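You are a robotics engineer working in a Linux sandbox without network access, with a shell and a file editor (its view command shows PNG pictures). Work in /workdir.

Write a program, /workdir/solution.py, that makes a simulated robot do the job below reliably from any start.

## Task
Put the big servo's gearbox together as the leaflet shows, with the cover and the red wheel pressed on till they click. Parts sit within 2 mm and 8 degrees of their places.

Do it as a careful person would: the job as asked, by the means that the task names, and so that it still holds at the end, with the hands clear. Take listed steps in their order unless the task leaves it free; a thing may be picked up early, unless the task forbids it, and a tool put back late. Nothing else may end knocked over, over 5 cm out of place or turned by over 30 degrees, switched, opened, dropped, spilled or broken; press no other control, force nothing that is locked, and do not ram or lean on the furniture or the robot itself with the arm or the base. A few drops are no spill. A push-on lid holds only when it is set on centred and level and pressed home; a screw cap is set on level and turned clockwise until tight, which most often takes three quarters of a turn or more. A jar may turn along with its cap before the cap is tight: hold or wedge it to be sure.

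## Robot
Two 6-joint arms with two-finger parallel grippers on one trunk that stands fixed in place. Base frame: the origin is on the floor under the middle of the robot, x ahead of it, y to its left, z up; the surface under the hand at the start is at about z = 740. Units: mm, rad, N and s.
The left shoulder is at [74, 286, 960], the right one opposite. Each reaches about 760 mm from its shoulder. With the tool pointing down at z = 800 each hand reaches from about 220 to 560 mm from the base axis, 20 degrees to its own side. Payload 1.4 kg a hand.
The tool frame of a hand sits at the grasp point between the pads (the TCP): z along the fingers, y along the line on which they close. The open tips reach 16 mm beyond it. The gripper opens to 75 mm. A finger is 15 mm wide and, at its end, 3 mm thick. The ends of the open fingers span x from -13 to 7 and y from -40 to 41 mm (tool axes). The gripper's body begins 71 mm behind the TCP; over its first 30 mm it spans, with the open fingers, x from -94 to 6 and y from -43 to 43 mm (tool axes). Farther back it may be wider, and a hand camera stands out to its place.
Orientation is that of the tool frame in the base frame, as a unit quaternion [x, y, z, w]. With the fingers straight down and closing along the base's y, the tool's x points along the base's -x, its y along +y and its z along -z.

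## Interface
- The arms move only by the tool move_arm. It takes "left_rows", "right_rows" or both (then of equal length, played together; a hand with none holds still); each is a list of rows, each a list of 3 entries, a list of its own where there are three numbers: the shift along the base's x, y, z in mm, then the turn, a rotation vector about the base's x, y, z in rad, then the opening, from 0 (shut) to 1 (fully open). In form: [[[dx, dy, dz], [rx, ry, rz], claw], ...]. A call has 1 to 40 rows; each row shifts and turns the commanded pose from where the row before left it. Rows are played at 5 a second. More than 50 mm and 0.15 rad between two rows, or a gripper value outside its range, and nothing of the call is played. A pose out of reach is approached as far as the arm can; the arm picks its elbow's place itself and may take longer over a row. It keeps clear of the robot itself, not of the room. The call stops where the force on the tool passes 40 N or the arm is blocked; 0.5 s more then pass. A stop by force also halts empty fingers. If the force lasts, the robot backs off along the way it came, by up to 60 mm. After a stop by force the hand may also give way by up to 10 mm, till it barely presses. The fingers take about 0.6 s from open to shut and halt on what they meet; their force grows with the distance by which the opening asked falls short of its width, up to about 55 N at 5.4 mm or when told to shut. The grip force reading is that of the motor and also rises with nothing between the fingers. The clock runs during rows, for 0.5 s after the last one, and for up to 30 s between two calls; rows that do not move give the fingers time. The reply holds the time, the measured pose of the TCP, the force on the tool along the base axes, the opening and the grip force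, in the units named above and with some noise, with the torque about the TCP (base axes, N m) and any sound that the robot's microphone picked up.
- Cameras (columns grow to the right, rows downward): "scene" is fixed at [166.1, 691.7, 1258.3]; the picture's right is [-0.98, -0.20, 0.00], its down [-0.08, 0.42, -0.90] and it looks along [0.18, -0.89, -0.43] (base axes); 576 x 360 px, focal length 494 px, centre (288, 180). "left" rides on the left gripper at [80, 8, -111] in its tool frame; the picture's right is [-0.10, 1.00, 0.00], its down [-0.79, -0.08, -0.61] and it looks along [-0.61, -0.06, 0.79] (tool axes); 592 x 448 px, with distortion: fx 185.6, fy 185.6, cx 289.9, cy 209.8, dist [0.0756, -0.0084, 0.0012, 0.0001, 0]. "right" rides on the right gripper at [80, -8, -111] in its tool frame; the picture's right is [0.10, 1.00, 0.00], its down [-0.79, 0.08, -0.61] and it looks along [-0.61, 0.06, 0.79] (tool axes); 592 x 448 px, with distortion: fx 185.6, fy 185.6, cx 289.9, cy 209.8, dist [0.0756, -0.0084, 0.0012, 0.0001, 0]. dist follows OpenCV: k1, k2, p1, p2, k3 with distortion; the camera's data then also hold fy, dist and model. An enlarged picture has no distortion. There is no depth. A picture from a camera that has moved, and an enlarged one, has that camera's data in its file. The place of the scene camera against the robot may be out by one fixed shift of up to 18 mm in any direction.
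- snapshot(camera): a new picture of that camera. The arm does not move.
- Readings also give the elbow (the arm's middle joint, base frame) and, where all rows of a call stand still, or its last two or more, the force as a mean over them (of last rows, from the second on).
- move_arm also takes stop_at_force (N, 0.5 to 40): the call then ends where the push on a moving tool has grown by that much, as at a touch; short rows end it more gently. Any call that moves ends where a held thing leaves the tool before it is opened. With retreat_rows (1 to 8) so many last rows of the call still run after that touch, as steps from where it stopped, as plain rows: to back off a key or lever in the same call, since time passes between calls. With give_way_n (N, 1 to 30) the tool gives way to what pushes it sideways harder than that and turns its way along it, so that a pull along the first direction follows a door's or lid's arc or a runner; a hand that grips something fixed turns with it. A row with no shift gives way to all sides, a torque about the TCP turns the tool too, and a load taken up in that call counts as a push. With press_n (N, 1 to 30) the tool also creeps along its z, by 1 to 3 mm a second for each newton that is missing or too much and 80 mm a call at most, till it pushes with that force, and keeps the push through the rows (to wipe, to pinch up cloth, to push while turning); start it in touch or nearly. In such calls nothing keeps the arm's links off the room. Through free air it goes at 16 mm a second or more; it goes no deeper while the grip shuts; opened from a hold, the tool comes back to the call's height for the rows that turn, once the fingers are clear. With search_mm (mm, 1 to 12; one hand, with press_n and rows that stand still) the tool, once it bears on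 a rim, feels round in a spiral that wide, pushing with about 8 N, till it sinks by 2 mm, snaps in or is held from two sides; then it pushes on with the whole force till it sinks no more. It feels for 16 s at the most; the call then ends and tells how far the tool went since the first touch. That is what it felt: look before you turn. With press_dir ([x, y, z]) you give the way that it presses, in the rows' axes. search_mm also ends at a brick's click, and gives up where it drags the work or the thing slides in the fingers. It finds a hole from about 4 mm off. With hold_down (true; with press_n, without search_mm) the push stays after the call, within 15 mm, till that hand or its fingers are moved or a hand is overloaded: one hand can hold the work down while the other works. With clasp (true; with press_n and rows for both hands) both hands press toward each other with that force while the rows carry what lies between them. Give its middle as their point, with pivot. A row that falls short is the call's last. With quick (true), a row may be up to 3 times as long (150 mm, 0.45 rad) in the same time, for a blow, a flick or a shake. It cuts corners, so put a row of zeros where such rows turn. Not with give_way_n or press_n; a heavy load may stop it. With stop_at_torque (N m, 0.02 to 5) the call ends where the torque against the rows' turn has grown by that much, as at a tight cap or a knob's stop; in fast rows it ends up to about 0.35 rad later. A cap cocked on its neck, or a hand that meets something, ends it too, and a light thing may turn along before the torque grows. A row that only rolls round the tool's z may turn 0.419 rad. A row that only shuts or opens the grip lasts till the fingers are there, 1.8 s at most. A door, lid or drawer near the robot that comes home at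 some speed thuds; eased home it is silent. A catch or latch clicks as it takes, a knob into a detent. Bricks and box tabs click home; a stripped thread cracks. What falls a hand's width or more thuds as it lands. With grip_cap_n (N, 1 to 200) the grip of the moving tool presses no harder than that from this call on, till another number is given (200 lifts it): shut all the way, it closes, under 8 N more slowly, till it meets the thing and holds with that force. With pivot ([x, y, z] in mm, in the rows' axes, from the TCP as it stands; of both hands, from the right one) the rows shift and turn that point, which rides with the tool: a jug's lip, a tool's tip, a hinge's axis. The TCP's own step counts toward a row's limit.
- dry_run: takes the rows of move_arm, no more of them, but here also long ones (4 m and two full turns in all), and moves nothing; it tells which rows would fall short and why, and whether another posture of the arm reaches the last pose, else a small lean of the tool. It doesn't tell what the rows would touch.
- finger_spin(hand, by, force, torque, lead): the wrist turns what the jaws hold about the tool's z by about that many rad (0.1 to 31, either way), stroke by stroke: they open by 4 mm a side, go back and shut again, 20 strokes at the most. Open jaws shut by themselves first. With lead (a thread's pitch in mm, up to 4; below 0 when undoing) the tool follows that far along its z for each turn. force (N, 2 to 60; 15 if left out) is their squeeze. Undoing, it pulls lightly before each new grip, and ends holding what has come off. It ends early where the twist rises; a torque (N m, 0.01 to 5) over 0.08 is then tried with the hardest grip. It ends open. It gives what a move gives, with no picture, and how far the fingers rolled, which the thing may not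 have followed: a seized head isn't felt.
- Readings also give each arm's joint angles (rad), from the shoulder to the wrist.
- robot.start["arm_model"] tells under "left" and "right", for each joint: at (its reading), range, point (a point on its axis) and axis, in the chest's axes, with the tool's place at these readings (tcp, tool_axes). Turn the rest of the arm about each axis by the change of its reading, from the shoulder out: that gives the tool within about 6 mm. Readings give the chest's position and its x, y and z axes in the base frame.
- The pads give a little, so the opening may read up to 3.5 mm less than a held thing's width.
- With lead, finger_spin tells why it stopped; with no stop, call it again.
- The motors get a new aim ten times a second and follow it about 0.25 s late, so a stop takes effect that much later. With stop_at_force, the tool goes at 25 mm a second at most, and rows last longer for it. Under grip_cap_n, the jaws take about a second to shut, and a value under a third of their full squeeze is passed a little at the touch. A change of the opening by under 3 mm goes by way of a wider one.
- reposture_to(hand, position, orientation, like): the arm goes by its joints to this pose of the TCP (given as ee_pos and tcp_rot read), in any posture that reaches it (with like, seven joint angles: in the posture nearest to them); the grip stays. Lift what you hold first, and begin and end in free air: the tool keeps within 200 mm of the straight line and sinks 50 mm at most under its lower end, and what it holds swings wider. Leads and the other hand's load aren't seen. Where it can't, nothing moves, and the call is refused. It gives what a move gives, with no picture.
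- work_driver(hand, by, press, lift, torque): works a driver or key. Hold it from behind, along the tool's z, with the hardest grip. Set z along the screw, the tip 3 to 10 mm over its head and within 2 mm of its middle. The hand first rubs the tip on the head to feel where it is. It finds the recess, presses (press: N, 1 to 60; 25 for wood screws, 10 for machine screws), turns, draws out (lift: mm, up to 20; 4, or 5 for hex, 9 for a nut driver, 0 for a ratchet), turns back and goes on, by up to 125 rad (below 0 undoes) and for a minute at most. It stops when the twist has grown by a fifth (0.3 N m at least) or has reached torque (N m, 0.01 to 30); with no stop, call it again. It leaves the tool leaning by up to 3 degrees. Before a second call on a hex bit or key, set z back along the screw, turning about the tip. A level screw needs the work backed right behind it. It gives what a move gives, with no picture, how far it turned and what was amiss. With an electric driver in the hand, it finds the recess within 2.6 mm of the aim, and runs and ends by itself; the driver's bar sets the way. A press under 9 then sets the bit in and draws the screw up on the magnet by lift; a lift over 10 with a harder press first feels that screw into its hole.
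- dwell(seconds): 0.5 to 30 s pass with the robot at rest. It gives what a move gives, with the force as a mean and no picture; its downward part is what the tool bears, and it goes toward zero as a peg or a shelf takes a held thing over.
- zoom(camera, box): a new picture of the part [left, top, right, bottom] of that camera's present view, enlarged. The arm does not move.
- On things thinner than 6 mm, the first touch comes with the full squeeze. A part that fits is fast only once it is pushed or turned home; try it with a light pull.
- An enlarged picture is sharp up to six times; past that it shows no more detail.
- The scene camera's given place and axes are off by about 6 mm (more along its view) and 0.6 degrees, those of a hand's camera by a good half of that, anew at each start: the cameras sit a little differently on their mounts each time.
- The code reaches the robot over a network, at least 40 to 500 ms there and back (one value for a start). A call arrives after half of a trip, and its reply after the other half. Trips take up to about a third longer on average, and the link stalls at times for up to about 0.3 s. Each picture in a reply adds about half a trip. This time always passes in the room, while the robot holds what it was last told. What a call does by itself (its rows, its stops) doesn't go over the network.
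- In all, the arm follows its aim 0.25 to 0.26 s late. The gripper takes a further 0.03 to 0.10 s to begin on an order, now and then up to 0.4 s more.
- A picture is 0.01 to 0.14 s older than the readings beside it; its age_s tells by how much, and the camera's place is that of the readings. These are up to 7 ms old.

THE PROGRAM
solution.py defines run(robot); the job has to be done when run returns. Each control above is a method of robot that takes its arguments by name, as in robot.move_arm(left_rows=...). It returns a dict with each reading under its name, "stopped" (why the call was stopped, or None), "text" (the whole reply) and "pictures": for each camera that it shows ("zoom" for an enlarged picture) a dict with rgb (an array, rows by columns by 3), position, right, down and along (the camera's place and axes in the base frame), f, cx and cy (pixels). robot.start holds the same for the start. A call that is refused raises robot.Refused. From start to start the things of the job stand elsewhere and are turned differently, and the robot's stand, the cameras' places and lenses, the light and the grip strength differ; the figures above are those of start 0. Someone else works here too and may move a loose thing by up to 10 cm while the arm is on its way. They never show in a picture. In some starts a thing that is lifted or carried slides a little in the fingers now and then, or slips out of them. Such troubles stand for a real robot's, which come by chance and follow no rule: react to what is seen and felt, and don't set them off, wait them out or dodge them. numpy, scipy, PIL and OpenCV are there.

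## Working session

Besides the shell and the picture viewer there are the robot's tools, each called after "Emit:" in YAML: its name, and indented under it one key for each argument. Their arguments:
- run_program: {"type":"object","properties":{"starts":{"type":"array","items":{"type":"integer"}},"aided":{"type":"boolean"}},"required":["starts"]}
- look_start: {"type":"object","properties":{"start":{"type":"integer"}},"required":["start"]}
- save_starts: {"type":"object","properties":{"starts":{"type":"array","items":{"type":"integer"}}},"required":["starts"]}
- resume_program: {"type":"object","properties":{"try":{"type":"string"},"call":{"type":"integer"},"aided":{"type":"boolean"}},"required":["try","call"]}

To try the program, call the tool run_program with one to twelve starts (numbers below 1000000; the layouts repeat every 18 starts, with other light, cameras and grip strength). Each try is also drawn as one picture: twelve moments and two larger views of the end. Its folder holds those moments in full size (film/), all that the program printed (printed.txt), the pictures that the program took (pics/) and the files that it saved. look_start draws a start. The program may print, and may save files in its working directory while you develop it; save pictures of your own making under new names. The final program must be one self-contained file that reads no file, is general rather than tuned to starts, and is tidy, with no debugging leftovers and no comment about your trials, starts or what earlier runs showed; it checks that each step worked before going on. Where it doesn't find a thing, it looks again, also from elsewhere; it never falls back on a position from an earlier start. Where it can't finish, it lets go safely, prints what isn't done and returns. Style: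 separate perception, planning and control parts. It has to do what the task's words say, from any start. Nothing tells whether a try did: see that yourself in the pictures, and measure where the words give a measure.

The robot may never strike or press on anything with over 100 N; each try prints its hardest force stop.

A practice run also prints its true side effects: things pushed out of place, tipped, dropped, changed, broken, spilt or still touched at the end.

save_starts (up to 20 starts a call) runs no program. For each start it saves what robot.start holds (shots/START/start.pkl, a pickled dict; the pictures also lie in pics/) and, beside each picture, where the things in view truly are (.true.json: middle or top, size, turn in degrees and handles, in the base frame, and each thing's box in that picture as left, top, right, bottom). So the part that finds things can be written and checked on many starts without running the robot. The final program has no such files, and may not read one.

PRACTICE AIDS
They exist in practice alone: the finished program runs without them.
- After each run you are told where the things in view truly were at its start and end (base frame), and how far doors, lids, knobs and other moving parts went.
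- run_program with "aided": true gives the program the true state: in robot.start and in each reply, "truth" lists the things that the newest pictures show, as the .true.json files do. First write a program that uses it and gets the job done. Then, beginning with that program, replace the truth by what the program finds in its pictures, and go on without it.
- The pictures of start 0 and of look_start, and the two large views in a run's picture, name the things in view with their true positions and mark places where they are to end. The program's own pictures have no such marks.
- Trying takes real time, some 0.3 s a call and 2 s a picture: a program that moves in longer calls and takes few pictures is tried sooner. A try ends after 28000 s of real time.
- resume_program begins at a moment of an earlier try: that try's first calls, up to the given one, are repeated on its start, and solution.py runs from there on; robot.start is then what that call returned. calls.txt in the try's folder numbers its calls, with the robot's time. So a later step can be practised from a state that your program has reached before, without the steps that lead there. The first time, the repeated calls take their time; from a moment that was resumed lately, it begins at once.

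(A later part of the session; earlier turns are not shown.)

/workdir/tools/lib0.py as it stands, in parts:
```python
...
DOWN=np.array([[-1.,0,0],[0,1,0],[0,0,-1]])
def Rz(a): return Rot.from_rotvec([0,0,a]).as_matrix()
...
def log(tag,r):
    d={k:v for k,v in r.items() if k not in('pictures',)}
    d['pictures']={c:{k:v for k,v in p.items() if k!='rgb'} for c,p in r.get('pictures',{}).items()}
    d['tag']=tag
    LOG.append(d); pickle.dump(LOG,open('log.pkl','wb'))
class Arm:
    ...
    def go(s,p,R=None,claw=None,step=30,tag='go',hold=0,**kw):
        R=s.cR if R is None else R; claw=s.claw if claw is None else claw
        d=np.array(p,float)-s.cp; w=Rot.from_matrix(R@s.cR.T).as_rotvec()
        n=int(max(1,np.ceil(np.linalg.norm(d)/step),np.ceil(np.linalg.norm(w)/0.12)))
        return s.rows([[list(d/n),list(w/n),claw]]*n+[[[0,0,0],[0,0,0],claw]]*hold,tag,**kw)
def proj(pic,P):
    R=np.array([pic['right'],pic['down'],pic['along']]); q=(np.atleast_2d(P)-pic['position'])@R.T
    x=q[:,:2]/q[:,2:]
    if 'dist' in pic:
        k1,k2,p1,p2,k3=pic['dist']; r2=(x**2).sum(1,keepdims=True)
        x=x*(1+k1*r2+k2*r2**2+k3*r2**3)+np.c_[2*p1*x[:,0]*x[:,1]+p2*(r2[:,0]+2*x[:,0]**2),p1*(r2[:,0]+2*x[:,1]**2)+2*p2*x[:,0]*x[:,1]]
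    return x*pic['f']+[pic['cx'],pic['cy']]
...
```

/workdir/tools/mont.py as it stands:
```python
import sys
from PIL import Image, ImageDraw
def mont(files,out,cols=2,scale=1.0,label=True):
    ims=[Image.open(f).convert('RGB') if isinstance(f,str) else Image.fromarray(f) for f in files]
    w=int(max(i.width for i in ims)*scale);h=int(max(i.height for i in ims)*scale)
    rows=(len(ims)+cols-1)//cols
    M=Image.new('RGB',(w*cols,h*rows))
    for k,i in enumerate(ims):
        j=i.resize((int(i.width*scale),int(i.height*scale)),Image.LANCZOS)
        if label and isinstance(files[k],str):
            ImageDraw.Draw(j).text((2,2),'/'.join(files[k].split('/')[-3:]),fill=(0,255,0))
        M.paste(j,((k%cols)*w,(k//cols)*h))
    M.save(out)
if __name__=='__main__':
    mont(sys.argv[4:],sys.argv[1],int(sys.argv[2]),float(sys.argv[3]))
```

```bash
cd /workdir; cat > tools/kin.py <<'E'
import numpy as np
from scipy.spatial.transform import Rotation as Rot
JI=[0,1,3,4,5,6]
def rotm(w): return Rot.from_rotvec(w).as_matrix()
def rotv(R): return Rot.from_matrix(R).as_rotvec()
class Kin:
    def __init__(s,start,side):
        m=start['arm_model'][side]; C=np.array(start['chest axes'],float).T; c=np.array(start['chest position'],float)
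        s.at=np.array(m['at'])[JI]; s.range=np.array(m['range'])[JI]
        s.pt=np.array(m['point'])[JI]@C.T+c; ax=np.array(m['axis'])[JI]@C.T; s.ax=ax/np.linalg.norm(ax,axis=1)[:,None]
        s.p0=C@np.array(m['tcp'])+c; s.R0=Rot.from_matrix(C@np.array(m['tool_axes']).T).as_matrix()
    def fk(s,q,jac=False):
        R=np.eye(3); t=np.zeros(3); A=[];P=[]
        for j in range(6):
            A.append(R@s.ax[j]); P.append(R@s.pt[j]+t)
            Rj=rotm(s.ax[j]*(q[j]-s.at[j])); t=t+R@(s.pt[j]-Rj@s.pt[j]); R=R@Rj
        p=R@s.p0+t; Rt=R@s.R0
        if not jac: return p,Rt
        A=np.array(A);P=np.array(P)
        return p,Rt,np.vstack([np.cross(A,p-P).T,A.T]),A,P
    def ik(s,p,R,q):
        q=np.array(q,float)
        for i in range(40):
            pp,RR,J,_,_=s.fk(q,True); e=np.r_[p-pp,rotv(R@RR.T)*200]; J=J.copy(); J[3:]*=200
            dq=np.linalg.solve(J.T@J+1e-1*np.eye(6),J.T@e); m=np.abs(dq).max()
            q+=dq*min(1,0.3/max(m,1e-9))
            if m<1e-7: break
        return q
E
python3 - <<'E'
import sys,re; sys.path.insert(0,'tools')
from lib0 import *; from kin import *
st=pickle.load(open('shots/0/start.pkl','rb')); K=Kin(st,'right')
LG=pickle.load(open('runs/004_start0/log.pkl','rb'))
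lines=[l for l in open('runs/004_start0/printed.txt') if ' err ' in l]
np.set_printoptions(precision=1)
for d,l in list(zip(LG,lines))[1:]:
    err=np.array(re.search(r' err \[(.*?)\]',l).group(1).split(),float)
    p=np.array(d['right_ee_pos']); R=Rot.from_quat(d['right_tcp_rot']).as_matrix(); q=np.array(d['right_joint angles'])[JI]
    qc=K.ik(p-err,DOWN,q); qm=K.ik(p,R,q)
    print(d['tag'].ljust(8),'e',(q-qc)*1000,'q',(q-[0.658,.8,1.2,1.1,1.56,.65])*1000, 'fkerr',K.fk(q)[0]-p)
print(K.fk(q,True)[2])
E
```

```text
go       e [ -1.2 -24.2  23.4 -19.8 -15.8 -20.1] q [  -2.    1. -196.  216.   -5.  -13.] fkerr [-0.   0.   0.3]
go       e [ -1.2 -23.4  -7.4  31.2 -11.8 -11.1] q [ -2.  24. -67.  85.  -1.  -4.] fkerr [-0.  -0.1  0.1]
zero     e [  0.8 -21.4  -6.4  12.2 -10.8 -11.1] q [  0.  26. -66.  66.   0.  -4.] fkerr [-0.5  0.4 -0.3]
zero     e [  0.8 -21.4  -6.4  12.2 -10.8 -11.1] q [  0.  26. -66.  66.   0.  -4.] fkerr [-0.4  0.4 -0.2]
zero     e [  0.8 -21.4  -6.4  12.2 -10.8 -11.1] q [  0.  26. -66.  66.   0.  -4.] fkerr [-0.4  0.5 -0. ]
zero     e [  0.8 -21.4  -6.4  12.2 -10.8  -9.1] q [  0.  26. -66.  66.   0.  -2.] fkerr [-0.3  0.6  0.1]
zero10   e [  0.8 -20.4  -6.4  12.2 -10.8  -9.1] q [  0.  27. -66.  66.   0.  -2.] fkerr [-0.3  0.6  0.1]
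zero10   e [  0.8 -20.4  -4.4  10.2 -10.8  -9.1] q [  0.  27. -64.  64.   0.  -2.] fkerr [-0.2  0.7 -0. ]
step0+1  e [  0.1 -24.2   2.4   7.2 -10.8  -7.8] q [ -2.  27. -64.  64.   0.  -2.] fkerr [0.3 0.3 0.1]
step0+1  e [  1.4 -28.    9.3   6.1 -10.8  -6.5] q [ -2.  27. -64.  66.   0.  -2.] fkerr [-0.1  0.3  0.2]
step0+1  e [  0.7 -25.8  16.2   3.  -10.8  -5.2] q [ -4.  33. -64.  66.   0.  -2.] fkerr [-0.  -0.2 -0.4]
step0+1  e [  2.  -24.7  21.1  -0.1 -10.8  -5.9] q [ -4.  38. -66.  66.   0.  -4.] fkerr [ 0.1  0.1 -0.4]
step0+1  e [  3.3 -25.6  18.2  -3.2 -10.8  -4.6] q [ -4.  41. -76.  66.   0.  -4.] fkerr [-0.1  0.4  0.1]
step0+1  e [  3.6 -24.5  16.3  -4.4 -10.8  -3.3] q [ -5.  46. -85.  68.   0.  -4.] fkerr [-0.1 -0.1  0.5]
step0+1  e [  4.9 -26.4  23.4  -7.6 -10.8  -2. ] q [ -5.  48. -85.  68.   0.  -4.] fkerr [-0.4 -0.2 -0.3]
step0+1  e [  6.1 -25.4  16.6  -7.8 -10.8  -0.8] q [ -5.  53. -99.  71.   0.  -4.] fkerr [-0.3  0.   0.3]
step0-1  e [  4.9 -19.4   8.4  -4.6 -10.8  -2. ] q [  -5.   55. -100.   71.    0.   -4.] fkerr [-0.1  0.2 -0.4]
step0-1  e [  3.6 -15.5   1.3  -1.4 -10.8  -3.3] q [  -5.   55. -100.   71.    0.   -4.] fkerr [-0.2  0.1 -0.4]
step0-1  e [  2.3 -11.6  -5.8   1.8 -10.8  -4.6] q [  -5.   55. -100.   71.    0.   -4.] fkerr [-0.4 -0.3 -0.4]
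step0-1  e [  2.   -7.7 -12.9   2.9 -10.8  -3.9] q [  -4.   55. -100.   69.    0.   -2.] fkerr [-0.2  0.4 -0.4]
step0-1  e [  0.7  -3.8 -19.8   6.  -10.8  -5.2] q [  -4.   55. -100.   69.    0.   -2.] fkerr [-0.1  0.1 -0.3]
step0-1  e [  1.4   0.  -21.7   9.1 -10.8  -6.5] q [ -2.  55. -95.  69.   0.  -2.] fkerr [-0.3  0.5 -0.2]
step0-1  e [  0.1   3.8 -28.6  12.2 -10.8  -7.8] q [ -2.  55. -95.  69.   0.  -2.] fkerr [-0.2  0.6 -0.1]
step0-1  e [ -1.2   7.6 -23.4  15.2 -10.8  -9.1] q [ -2.  55. -83.  69.   0.  -2.] fkerr [-0.1  0.2 -0.3]
step1+1  e [ -0.9   4.7 -18.2  12.9 -10.8 -10.8] q [  0.  55. -83.  69.   0.  -2.] fkerr [-0.4  0.8 -0.3]
step1+1  e [ -2.6   1.8 -12.9  10.5 -10.8 -12.5] q [  0.  55. -83.  69.   0.  -2.] fkerr [-0.1  0.5 -0.2]
step1+1  e [ -4.3  -1.2  -7.5   8.1 -10.8 -13.2] q [  0.  55. -83.  69.   0.  -1.] fkerr [ 0.4  0.2 -0.1]
step1+1  e [ -4.   -4.2  -2.2   5.7 -10.8 -12.9] q [  2.  55. -83.  69.   0.   1.] fkerr [-0.1  0.9 -0. ]
step1+1  e [ -5.6  -7.2   3.2   5.3 -10.8 -14.5] q [  2.  55. -83.  71.   0.   1.] fkerr [-0.4  0.6 -0. ]
step1+1  e [ -7.3 -10.2   8.7   2.9 -10.8 -14.2] q [  2.  55. -83.  71.   0.   3.] fkerr [-0.2  0.4 -0. ]
step1+1  e [ -6.  -13.2  14.2   0.4 -10.8 -12.9] q [  5.  55. -83.  71.   0.   6.] fkerr [-0.1  0.2 -0.2]
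step1+1  e [ -5.7 -16.3  16.7  -2.  -10.8 -12.5] q [  7.  55. -86.  71.   0.   8.] fkerr [0.  0.  0.1]
step1-1  e [ -4.  -13.2   7.2   0.4 -10.8 -10.9] q [  7.  55. -90.  71.   0.   8.] fkerr [0.6 0.3 0.5]
step1-1  e [ -2.3 -10.2   1.7   0.9 -10.8  -9.2] q [  7.  55. -90.  69.   0.   8.] fkerr [0.7 0.5 0.4]
step1-1  e [ -0.6  -7.2  -3.8   3.3 -10.8  -7.5] q [  7.  55. -90.  69.   0.   8.] fkerr [0.6 0.6 0.4]
step1-1  e [  1.   -4.2  -9.2   5.7 -10.8  -5.9] q [  7.  55. -90.  69.   0.   8.] fkerr [-0.1  0.8  0.5]
step1-1  e [  0.7  -1.2 -12.5   8.1 -10.8  -4.2] q [  5.  55. -88.  69.   0.   8.] fkerr [-0.7  0.4 -0. ]
step1-1  e [  2.4   1.8 -17.9  10.5 -10.8  -2.5] q [  5.  55. -88.  69.   0.   8.] fkerr [-0.7  0.4  0.1]
step1-1  e [  2.1   4.7 -23.2  12.9  -8.8  -0.8] q [  3.  55. -88.  69.   2.   8.] fkerr [ 0.  -0.4  0. ]
step1-1  e [  3.8   7.6 -25.4  15.2  -8.8   0.9] q [  3.  55. -85.  69.   2.   8.] fkerr [-0.   0.2  0.2]
step2+1  e [  3.8   8.5 -20.9  11.8  -8.8   0.9] q [  3.  55. -83.  69.   2.   8.] fkerr [ 0.   0.  -0.1]
step2+1  e [  3.8   9.3 -18.4   8.5  -8.8   0.9] q [  3.  55. -83.  69.   2.   8.] fkerr [ 0.   0.2 -0.1]
step2+1  e [  3.8  10.1 -15.8   5.1  -8.8   0.9] q [  3.  55. -83.  69.   2.   8.] fkerr [0.  0.3 0. ]
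step2+1  e [  2.8  10.9 -13.2   1.7  -8.8   0.9] q [  2.  55. -83.  69.   2.   8.] fkerr [ 0.4  0.3 -0.1]
step2+1  e [  2.8  11.7 -10.6   0.3  -8.8   0.9] q [  2.  55. -83.  71.   2.   8.] fkerr [ 0.1  0.2 -0.1]
step2+1  e [ 2.8 12.4 -8.  -3.1 -8.8  0.9] q [  2.  55. -83.  71.   2.   8.] fkerr [ 0.2  0.3 -0.1]
step2+1  e [ 2.8 13.2 -5.3 -6.5 -8.8  0.9] q [  2.  55. -83.  71.   2.   8.] fkerr [ 0.3  0.4 -0.2]
step2+1  e [ 2.8 13.9 -2.6 -7.9 -8.8  0.9] q [  2.  55. -83.  73.   2.   8.] fkerr [-0.1  0.2 -0. ]
step2-1  e [ 2.8 13.2 -5.3 -4.5 -8.8 -1.1] q [  2.  55. -83.  73.   2.   6.] fkerr [-0.1  0.1 -0.1]
step2-1  e [ 2.8 12.4 -8.  -3.1 -8.8  0.9] q [  2.  55. -83.  71.   2.   8.] fkerr [ 0.1  0.3 -0.1]
step2-1  e [ 2.8 11.7 -8.6  0.3 -8.8  0.9] q [  2.  55. -81.  71.   2.   8.] fkerr [-0.4 -0.  -0.4]
step2-1  e [  2.8   8.9 -11.2   1.7  -8.8   0.9] q [  2.  53. -81.  69.   2.   8.] fkerr [0.2 0.3 0.4]
step2-1  e [  2.8  10.1 -13.8   5.1  -8.8   0.9] q [  2.  55. -81.  69.   2.   8.] fkerr [ 0.1  0.4 -0.2]
step2-1  e [  2.8   9.3 -16.4   8.5  -8.8   0.9] q [  2.  55. -81.  69.   2.   8.] fkerr [ 0.2  0.2 -0.1]
step2-1  e [  2.8   8.5 -16.9  11.8  -8.8   0.9] q [  2.  55. -79.  69.   2.   8.] fkerr [-0.2 -0.2 -0.5]
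step2-1  e [  3.8   7.6 -19.4  15.2  -8.8   0.9] q [  3.  55. -79.  69.   2.   8.] fkerr [-0.3  0.1 -0.6]
go       e [  3.8  26.8  14.4 -29.8  -8.8  -1.1] q [   3.   52. -205.  206.    2.    6.] fkerr [-0.4  0.2 -0.3]
slow     e [  2.8   5.6 -30.4  24.2  -8.8   0.9] q [  2.  53. -90.  78.   2.   8.] fkerr [-0.1  0.   0.3]
slow     e [  2.8  24.8  16.4 -10.8  -8.8  -1.1] q [   2.   50. -203.  225.    2.    6.] fkerr [-0.3  0.4  0.2]
hold     e [  2.8   5.6 -21.4  15.2  -8.8   0.9] q [  2.  53. -81.  69.   2.   8.] fkerr [-0.4  0.5  0.1]
hold     e [ 2.8 24.8 14.4 -9.8 -8.8 -1.1] q [   2.   50. -205.  226.    2.    6.] fkerr [-0.4  0.5 -0.2]
hold     e [ -4.4  39.  -22.4  17.7  -8.8 -13.3] q [ 51. -48. 154. -30.   2.  50.] fkerr [0.2 0.1 0.1]
hold     e [  0.8 -14.4   6.6  -3.8  -6.8  10.9] q [  0.  33. -53.  50.   4.  18.] fkerr [-0.1 -0.3 -0.4]
hold     e [  0.4  32.7 -20.4  18.1  -6.8  11.5] q [-72. -23. 102.  -7.   4. -53.] fkerr [-0.1 -0.  -0.2]
hold     e [  2.8  -9.4  -6.4   5.2  -6.8 -11.1] q [  2.  38. -66.  59.   4.  -4.] fkerr [-0.4  0.4 -0.4]
[[-287.1  -82.4 -221.9 -190.   102.1   -0.6]
 [ 324.9  -63.9 -172.2 -147.5 -131.    44. ]
 [   0.  -412.6 -216.4   32.5  -27.6    0.5]
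 [   0.    -0.6   -0.6   -0.6   -0.8    0. ]
 [   0.     0.8    0.8    0.8   -0.6    0. ]
 [   1.     0.     0.     0.    -0.    -1. ]]
```

```bash
cd /workdir; cat >> tools/lib0.py <<'E'
CAM={'right':np.array([80,-8,-111.]),'left':np.array([80,8,-111.])}
def zoomat(robot,a,P,z,tag):
    sg=1 if a.side=='right' else -1
    pic=dict(robot.start['pictures'][a.side]); 
    R0=Rot.from_quat(robot.start[a.side+'_tcp_rot']).as_matrix(); p0=np.array(robot.start[a.side+'_ee_pos'])
    D=a.R@R0.T
    pic['position']=a.p+D@(pic['position']-p0)
    for k in('right','down','along'): pic[k]=D@pic[k]
    u,v=proj(pic,P)[0]
    w,h=592/z,448/z
    u=np.clip(u,w/2,592-w/2); v=np.clip(v,h/2,448-h/2)
    r=robot.zoom(camera=a.side,box=[u-w/2,v-h/2,u+w/2,v+h/2]); r['side']=a.side; log(tag,r)
    return r
def ori(yaw,pitch=0,roll=0):
    return Rz(np.radians(yaw))@Rot.from_rotvec([0,np.radians(pitch),0]).as_matrix()@Rot.from_rotvec([np.radians(roll),0,0]).as_matrix()@DOWN
E
cat tools/lib0.py > solution.py; cat >> solution.py <<'E'
def run(robot):
    L=Arm(robot,'left'); A=Arm(robot,'right')
    r=L.go([280,300,980],DOWN)
    S=np.array([378,-17,775.])
    def view(a,P,yaw,pitch,h,fw,z,tag):
        R=ori(yaw,pitch); 
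        p=np.array(P)-R[:,2]*h-R[:,0]*fw
        a.go(p,R,tag=tag,hold=2); zoomat(robot,a,P,z,tag)
    A.go([385,-15,900],DOWN)
    for yaw,pitch in [(-30,0),(0,0),(0,-25),(0,20),(45,20),(45,0),(45,-28),(90,-28),(90,0),(90,20),(130,0),(130,-20)]:
        view(A,S,yaw,pitch,58,18,3.3,'servo')
    A.go([380,-100,900],ori(30))
    for name,P,yaw in [('wheel',[459,-116,746],20),('nylon',[366,-244,746],10)]:
        A.go(np.r_[P[:2],880],ori(yaw))
        for pitch in (15,0,-28):
            view(A,P,yaw,pitch,35,15,6,name)
        A.go(np.r_[P[:2],880],ori(yaw))
    A.go([280,-300,980],DOWN)
    for name,P,yaws,z in [('out',[247,86,753],[-60],6),('cover',[244,-28,751],[-90,-60],4)]:
      for yaw in yaws:
        L.go(np.r_[P[:2],900],ori(yaw))
        for pitch in (15,0,-28):
            view(L,P,yaw,pitch,45,15,z,name)
        L.go(np.r_[P[:2],900],ori(yaw))
    L.go([385,-15,900],DOWN)
    for yaw,pitch in [(30,0),(0,0),(-45,-28),(-45,0),(-45,20),(-90,20),(-90,0),(-90,-28),(-130,0)]:
        view(L,S,yaw,pitch,58,18,3.3,'servo')
E
```

```text
(no output)
```

Emit:
run_program:
  starts: [0]
  aided: true

```text
start 0: the program ran to its end; ended at 135 s after 87 calls; force stops 0; side effects: none; picture: runs/005_start0/film.png
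truly, at the start (base frame, mm): nylon gear middle [366.0, -244.0, 746.0], turned -35.0 degrees; output gear middle [247.0, 86.0, 753.0], turned -68.0 degrees; gear cover middle [244.0, -28.0, 751.0], turned 28.0 degrees; servo wheel middle [459.0, -116.0, 745.0], turned -132.0 degrees; new propeller middle [345.0, -350.0, 746.0], turned 0.0 degrees; spinner nut middle [280.0, -415.0, 755.0], turned -90.0 degrees; cracked propeller middle [215.0, -490.0, 746.0], turned -90.0 degrees; leaflet middle [659.0, -6.0, 873.0], turned -103.0 degrees
truly, at the end (base frame, mm): nylon gear middle [366.0, -244.0, 746.0], turned -35.0 degrees; output gear middle [247.0, 86.0, 753.0], turned -68.0 degrees; gear cover middle [241.0, -21.0, 751.0], turned 29.0 degrees; servo wheel middle [451.0, -123.0, 745.0], turned -129.0 degrees; new propeller middle [345.0, -350.0, 746.0], turned 0.0 degrees; spinner nut middle [280.0, -415.0, 755.0], turned -90.0 degrees; cracked propeller middle [215.0, -490.0, 746.0], turned -90.0 degrees; leaflet middle [668.0, -7.0, 873.0], turned -101.0 degrees; leaflet middle [634.0, -520.0, 873.0], turned -90.0 degrees; scrap tray middle [335.0, -695.0, 752.0], turned -90.0 degrees
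.31] F [-1.5, 1.8, 0.0] w 75.0 0.2 None []
go t 83.5 p [241.  -30.3 901.8] err [-3.  -2.3  1.8] rerr [-1.94 -0.16  1.94] F [-0.9, 2.9, -1.1] w 75.0 0.0 None []
cover t 85.7 p [244.3 -53.9 792. ] err [0.3  0.24 1.42] rerr [-0.94  0.78 -0.31] F [-1.6, 3.9, 0.7] w 75.0 0.1 None []
cover t 88.1 p [243.1 -42.8 790.5] err [-0.9  0.2 -5.5] rerr [ 1.38 -0.24  0.32] F [0.7, -2.9, -1.1] w 75.0 0.1 None []
cover t 91.1 p [242.  -18.3 789.8] err [-2.    1.82 -7.97] rerr [1.76 0.37 0.49] F [0.4, -2.9, -0.3] w 75.0 0.1 None []
go t 93.6 p [247.6 -38.8 901.7] err [  3.6 -10.8   1.7] rerr [-4.3  -0.73 -0.57] F [-0.6, 2.8, -0.2] w 75.0 0.0 None []
go t 95.5 p [240.1 -28.9 903.1] err [-3.9 -0.9  3.1] rerr [-1.12  0.12 -2.26] F [-1.2, 2.5, -0.7] w 75.0 0.1 None []
cover t 97.6 p [254.5 -54.  791.1] err [-2.57 -3.37  0.52] rerr [-0.81 -0.02 -0.73] F [-2.0, 3.2, -0.9] w 75.0 0.0 None []
cover t 100.2 p [247.4 -39.5 787.9] err [-4.1   1.49 -8.1 ] rerr [ 1.26  1.26 -0.57] F [1.6, -3.9, -0.7] w 75.0 0.1 None []
cover t 103.2 p [236.8 -18.9 791. ] err [-3.26  2.27 -6.77] rerr [ 1.34  1.4  -0.53] F [1.2, -2.3, -0.8] w 75.0 0.0 None []
go t 105.8 p [249.7 -39.7 902.7] err [  5.7 -11.7   2.7] rerr [-3.68 -2.24 -0.73] F [-1.8, 2.5, 0.7] w 75.0 0.1 None []
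go t 108.5 p [387.3 -17.6 905.9] err [ 2.3 -2.6  5.9] rerr [-0.8  -1.49 -1.95] F [-2.8, 2.6, -0.5] w 75.0 0.0 None []
servo t 110.9 p [388.7  -7.4 819.1] err [ -4.89   0.6  -13.9 ] rerr [ 1.31  1.3  -1.04] F [3.1, -1.9, -0.4] w 75.0 0.1 None []
servo t 113.9 p [398.4 -16.7 839.1] err [2.4 0.3 6.1] rerr [-0.46 -0.8   1.03] F [-3.9, 3.4, -1.1] w 75.0 0.0 None []
servo t 117.5 p [370.4  -5.6 824.6] err [  0.42   3.38 -10.06] rerr [1.72 1.02 1.26] F [2.4, -2.7, -0.5] w 75.0 0.1 None []
servo t 120.5 p [391.6 -29.9 838.8] err [ 0.87 -0.17  5.8 ] rerr [-0.23 -1.15  0.48] F [-3.8, 3.8, -0.8] w 75.0 0.0 None []
servo t 122.2 p [397.4 -35.9 839.5] err [-6.59  7.09 16.15] rerr [-13.89 -14.9    0.32] F [-0.5, 1.3, 0.0] w 75.0 0.1 None []
servo t 125.6 p [362.7 -37.8 817.5] err [-15.3   15.95  -5.85] rerr [-16.51   1.47   1.5 ] F [3.6, -3.6, -1.3] w 75.0 0.0 None []
servo t 128.2 p [364.  -19.9 832.7] err [-14.   15.1  -0.3] rerr [-16.18   0.41   0.65] F [2.8, -2.4, -0.7] w 75.0 0.0 None []
servo t 131.1 p [364.1   8.3 833.6] err [-13.9   13.96  -1.06] rerr [-15.84   1.18   0.71] F [2.9, -1.9, -0.5] w 75.0 0.1 None []
servo t 134.6 p [353.6 -18.3 845.6] err [-12.83  12.49  12.6 ] rerr [-15.09  11.12   0.63] F [-2.0, 2.4, 0.0] w 75.0 0.1 None []
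```

```bash
cd /workdir; cut -c1-150 runs/005_start0/printed.txt | sed 's/ F .* w / /' | awk 'NR%3==0'; python3 - <<'E'
import sys,glob; sys.path.insert(0,'tools')
from mont import mont
f=sorted(glob.glob('runs/005_start0/pics/*zoom.png')); print(len(f))
mont(f[:12],'view/a.png',4,0.7); mont(f[12:27],'view/b.png',3,0.9)
E
```

```text
servo t 7.4 p [389.3 -23.1 831.1] err [-4.29  2.9  -1.9 ] rerr [-0.09  0.97  1.18] 74.8 0.0 None []
servo t 16.1 p [409.7 -15.6 826.8] err [-5.05  1.4   3.45] rerr [ 0.07 -9.45 -0.25] 74.8 0.1 None []
servo t 23.3 p [368.2 -50.7 827.6] err [ -1.78 -25.68  -7.06] rerr [ 24.86  16.13 -31.08] 74.8 0.0 None []
servo t 32.3 p [376.5  -5.8 828.6] err [ -1.5  -25.55   5.25] rerr [ 10.    -1.92 -41.44] 74.8 0.1 None []
go t 42.7 p [ 375.6 -123.   896.2] err [ -4.4 -23.   -3.8] rerr [ 15.02   0.03 -37.54] 74.8 0.1 None []
wheel t 48.8 p [ 465.5 -139.5  769.9] err [ -7.6  -28.63 -11.1 ] rerr [ 12.76  -2.87 -39.87] 74.8 0.0 None []
go t 56.5 p [ 363.9 -270.6  876.3] err [ -2.1 -26.6  -3.7] rerr [ 12.14  -5.42 -41.25] 74.8 0.1 None []
nylon t 63.9 p [ 345.3 -271.3  776.3] err [-17.56 -26.75  -7.65] rerr [ 29.6    0.95 -32.14] 74.8 0.0 None []
go t 71.2 p [241.7  90.7 900.3] err [-5.3  4.7  0.3] rerr [0.66 0.68 1.18] 75.0 0.0 None []
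out t 79.1 p [240.6  93.1 797.2] err [-2.46  0.27 -2.57] rerr [1.41 0.56 0.55] 75.0 0.0 None []
cover t 85.7 p [244.3 -53.9 792. ] err [0.3  0.24 1.42] rerr [-0.94  0.78 -0.31] 75.0 0.1 None []
go t 93.6 p [247.6 -38.8 901.7] err [  3.6 -10.8   1.7] rerr [-4.3  -0.73 -0.57] 75.0 0.0 None []
cover t 100.2 p [247.4 -39.5 787.9] err [-4.1   1.49 -8.1 ] rerr [ 1.26  1.26 -0.57] 75.0 0.1 None []
go t 108.5 p [387.3 -17.6 905.9] err [ 2.3 -2.6  5.9] rerr [-0.8  -1.49 -1.95] 75.0 0.0 None []
servo t 117.5 p [370.4  -5.6 824.6] err [  0.42   3.38 -10.06] rerr [1.72 1.02 1.26] 75.0 0.1 None []
servo t 125.6 p [362.7 -37.8 817.5] err [-15.3   15.95  -5.85] rerr [-16.51   1.47   1.5 ] 75.0 0.0 None []
servo t 134.6 p [353.6 -18.3 845.6] err [-12.83  12.49  12.6 ] rerr [-15.09  11.12   0.63] 75.0 0.1 None []
36
```

View /workdir/view/a.png

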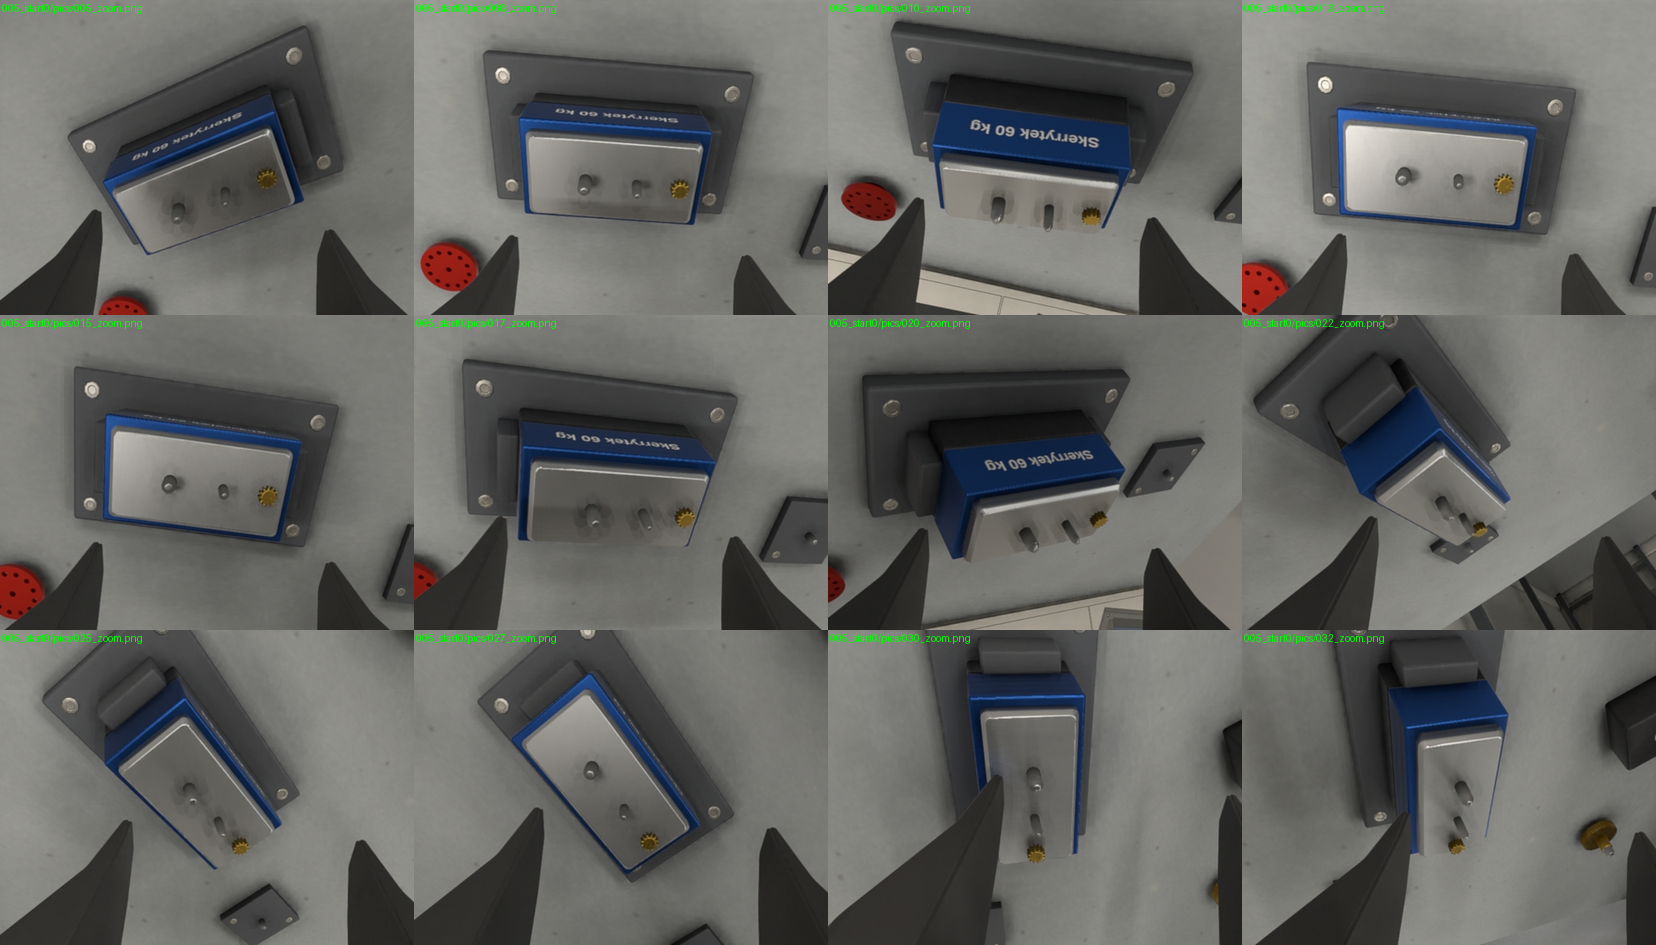

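View /workdir/view/b.png

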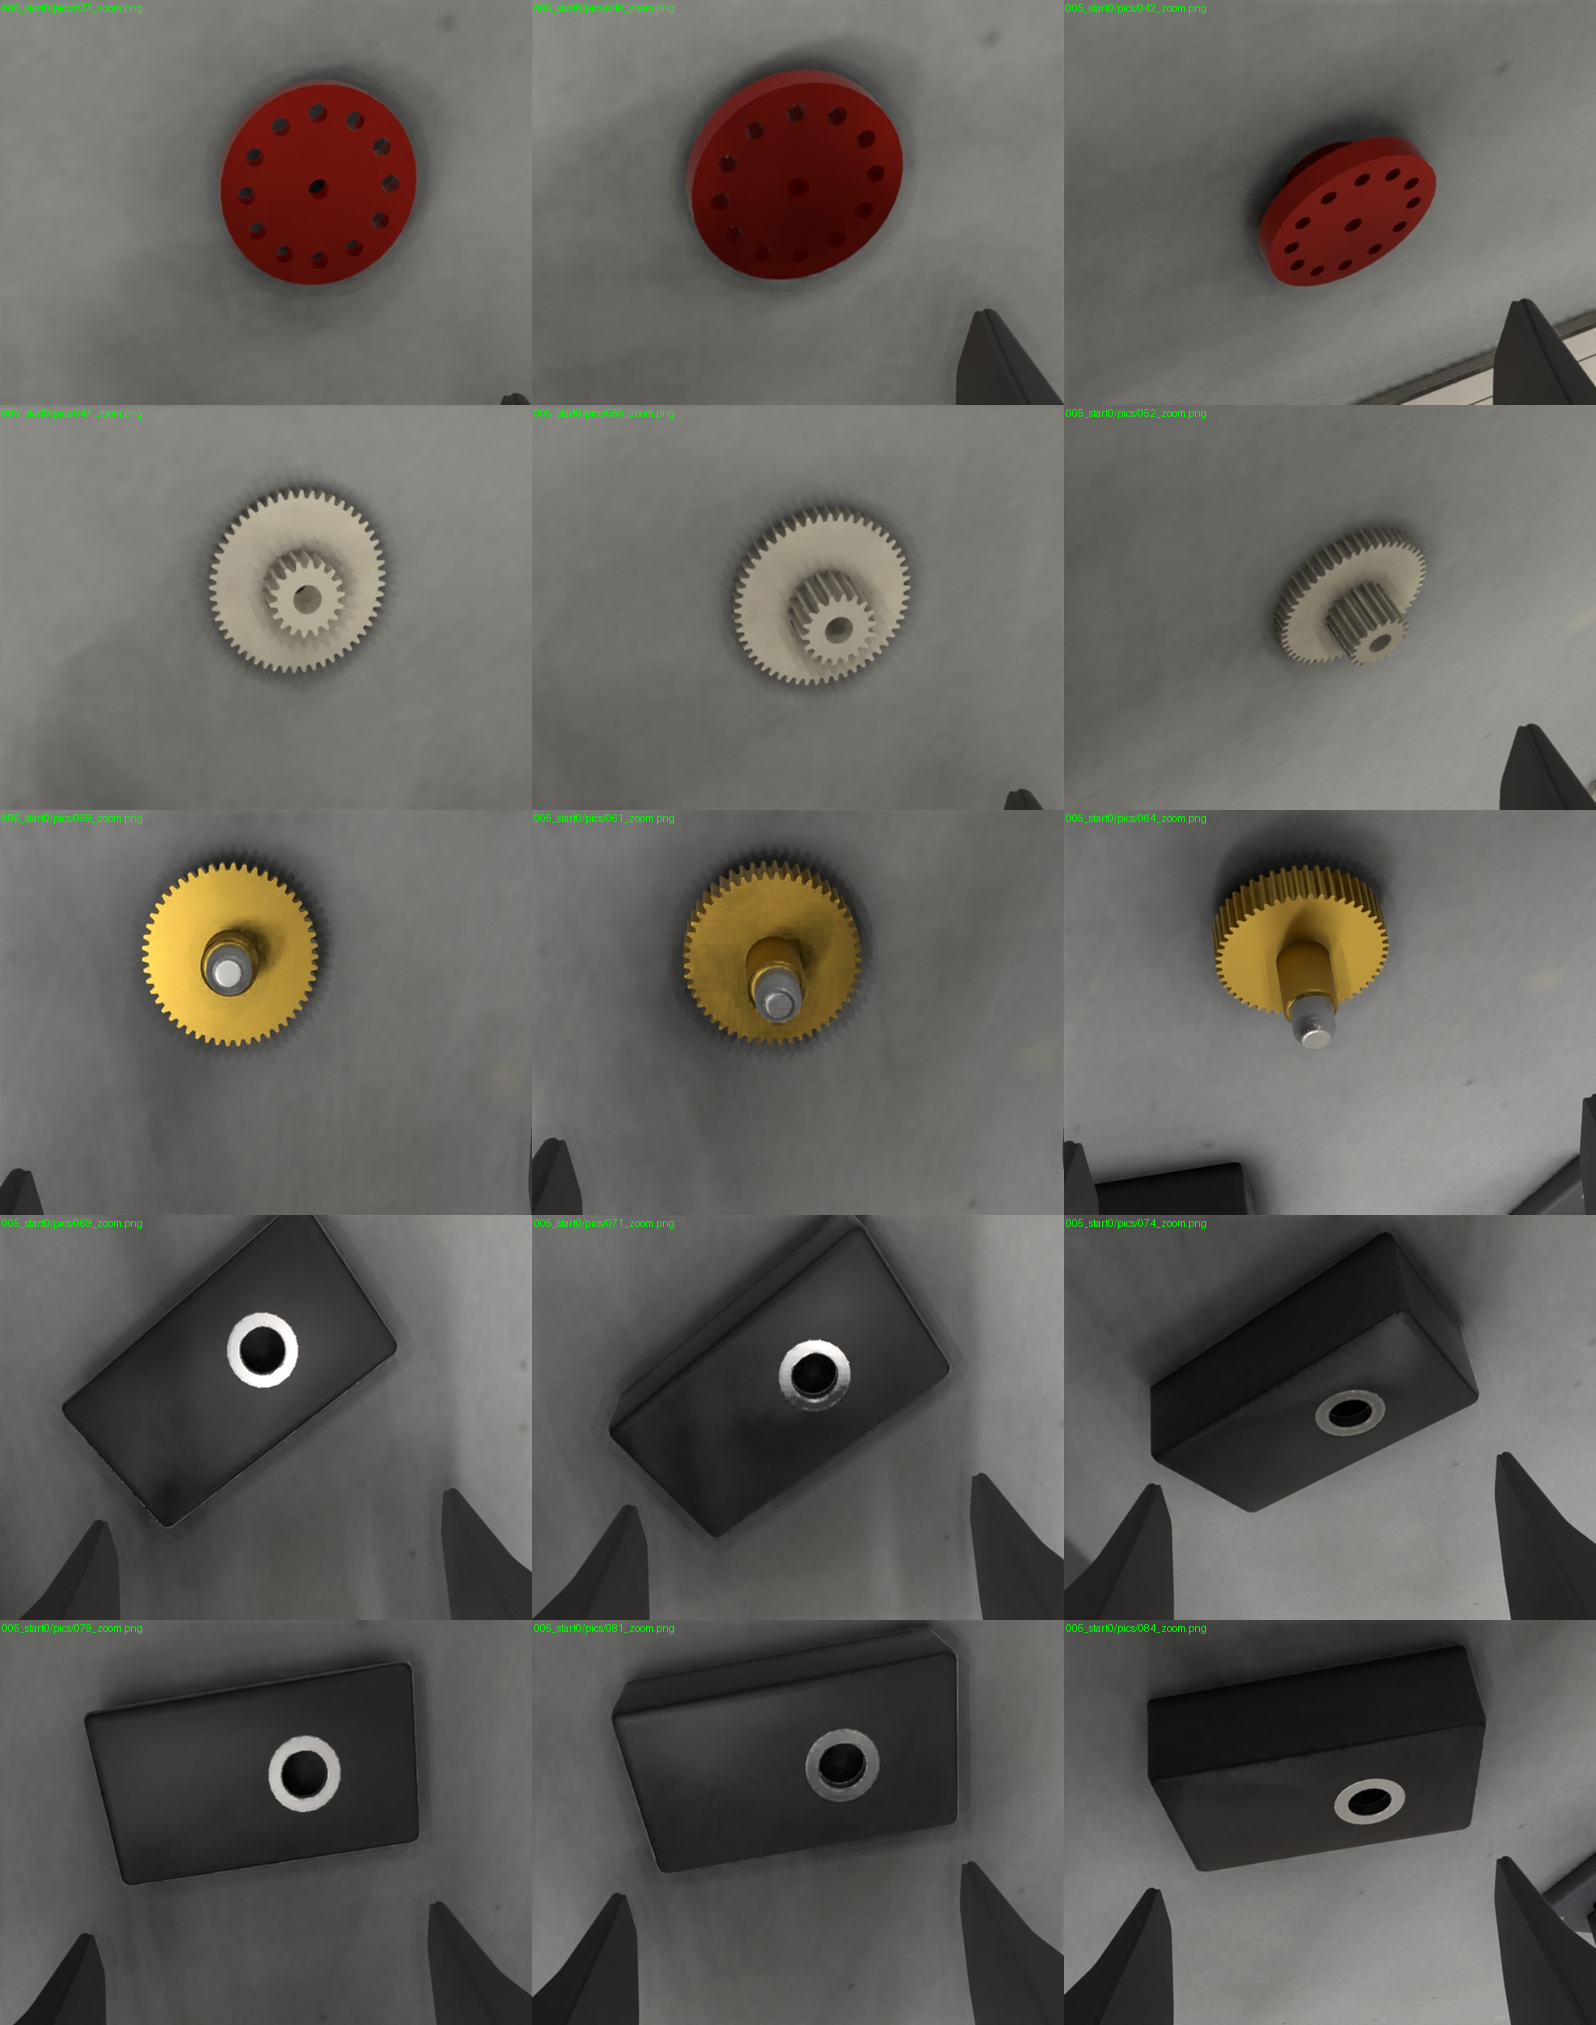

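```bash
cd /workdir; cat > tools/grid.py <<'E'
import cv2,numpy as np,sys
def grid(f,box,s):
    im=cv2.imread(f); x0,y0,x1,y1=box
    c=cv2.resize(im[y0:y1,x0:x1],None,fx=s,fy=s,interpolation=cv2.INTER_CUBIC)
    c=(255*(c/255.)**0.75).astype(np.uint8)
    for x in range((x0+19)//20*20,x1,20):
        cv2.line(c,(int((x-x0)*s),0),(int((x-x0)*s),8),(0,255,0)); cv2.putText(c,str(x),(int((x-x0)*s)-12,20),0,0.35,(0,255,0))
        for y in range((y0+19)//20*20,y1,20): cv2.circle(c,(int((x-x0)*s),int((y-y0)*s)),1,(0,255,0),-1)
    for y in range((y0+19)//20*20,y1,20): cv2.putText(c,str(y),(0,int((y-y0)*s)+4),0,0.35,(0,255,0))
    return c
E
python3 - <<'E'
import sys; sys.path.insert(0,'tools')
from grid import *
a=grid('runs/005_start0/pics/013_zoom.png',(70,60,510,360),2); b=grid('runs/005_start0/pics/020_zoom.png',(20,60,460,360),2)
cv2.imwrite('view/a.png',np.hstack([a,b]))
E
```

```text
(no output)
```

View /workdir/view/a.png

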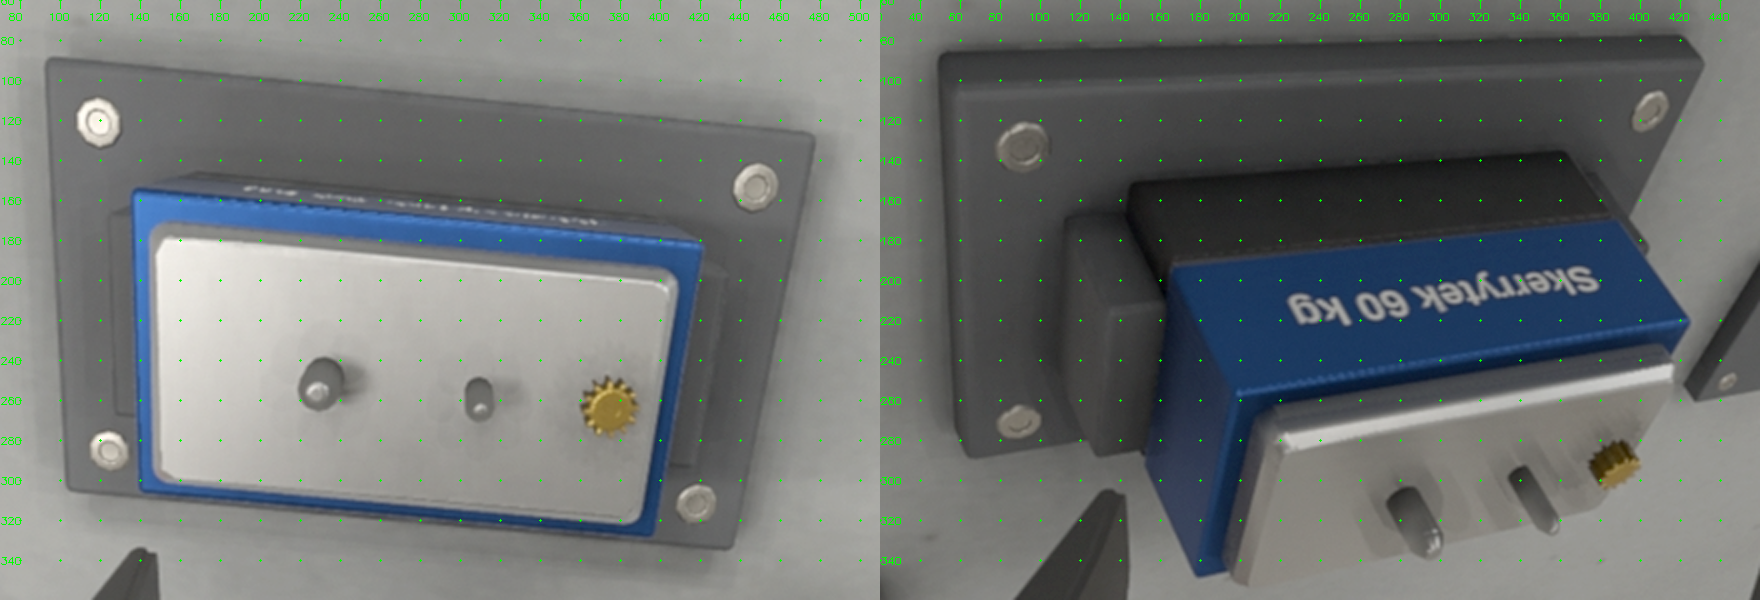

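```bash
cd /workdir; python3 - <<'E'
import json,numpy as np
from scipy.optimize import least_squares
from scipy.spatial.transform import Rotation as Rot
np.set_printoptions(precision=2,suppress=True)
names='sx sy sz px py pz by zb0 zb1 xo xm xp zd zo zm zp dx dy'.split()
x0=[48,24,7,55,30,6,19,20,40,-10,10,26,44,53,53,48,31,15]
def pts(m):
    g=dict(zip(names,m)); globals().update(g); bx=35
    A=[((-sx,sy,sz),(119.5,121)),((sx,sy,sz),(447.5,153)),((-sx,-sy,sz),(124.5,285)),((sx,-sy,sz),(418,311)),
    ((-px,py,pz),(92.5,89)),((px,py,pz),(478,127)),((-px,-py,pz),(103,305)),((px,-py,pz),(436,335)),
    ((-bx,by,zb1),(135.5,154.5)),((bx,by,zb1),(421.5,182)),((-bx,-by,zb1),(140,305)),((bx,-by,zb1),(397,328)),
    ((-bx,by,zb0),(166,146)),((bx,by,zb0),(399,168)),((xo,0,zd),(231,250)),((xo,0,zo),(228.5,256)),((xm,0,zd),(309.5,255.5)),((xm,0,zm),(310,264)),((xp,0,zp),(375,265)),((-dx,dy,zd),(149,179)),((dx,dy,zd),(405,204))]
    B=[((-sx,sy,sz),(91,133)),((sx,sy,sz),(405,115)),((-sx,-sy,sz),(89.5,270.5)),((-px,py,pz),(58,107)),((px,py,pz),(432,93)),((-px,-py,pz),(63,288)),((-px,py,0),(49,87)),((px,py,0),(423,77)),
    ((-bx,by,zb1),(198,255)),((bx,by,zb1),(426,220)),((-bx,-by,zb1),(178,349)),((-bx,by,zb0),(166,193)),((bx,by,zb0),(389,169)),((-bx,-by,zb0),(152,291)),
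    ((xo,0,zd),(283,311)),((xo,0,zo),(297,333)),((xm,0,zd),(340,297)),((xm,0,zm),(356.5,324)),((xp,0,zp),(389,295)),((-dx,dy,zd),(221,286)),((dx,dy,zd),(417,250))]
    return A,B
C=[json.load(open(f'runs/005_start0/pics/{n}_zoom.json')) for n in('013','020')]
def res(x):
    out=[]
    for k,(L,c) in enumerate(zip(pts(x[12:]),C)):
        P=np.array([a for a,b in L]); uv=np.array([b for a,b in L])
        W=Rot.from_rotvec(x[6*k:6*k+3]).apply(P)+x[6*k+3:6*k+6]
        q=(W-c['position'])@np.array([c['right'],c['down'],c['along']]).T
        out.append((q[:,:2]/q[:,2:]*c['f']+[c['cx'],c['cy']]-uv).ravel())
    return np.concatenate(out)
r=least_squares(res,np.r_[[0,0,1.57,378,-17,740]*2,x0])
print(r.x[:12]); print(dict(zip(names,r.x[12:].round(2).tolist()))); print(np.sqrt(np.mean(r.fun**2)))
E
```

```text
[  0.03  -0.02   1.57 382.63 -21.01 737.56   0.02  -0.03   1.58 387.83
 -19.11 744.46]
{'sx': 49.25, 'sy': 24.63, 'sz': 7.43, 'px': 56.9, 'py': 32.13, 'pz': 7.04, 'by': 19.29, 'zb0': 23.57, 'zb1': 46.01, 'xo': -10.01, 'xm': 9.46, 'xp': 25.78, 'zd': 52.72, 'zo': 61.61, 'zm': 62.9, 'zp': 55.73, 'dx': 31.02, 'dy': 14.5}
1.7091738538581844
```

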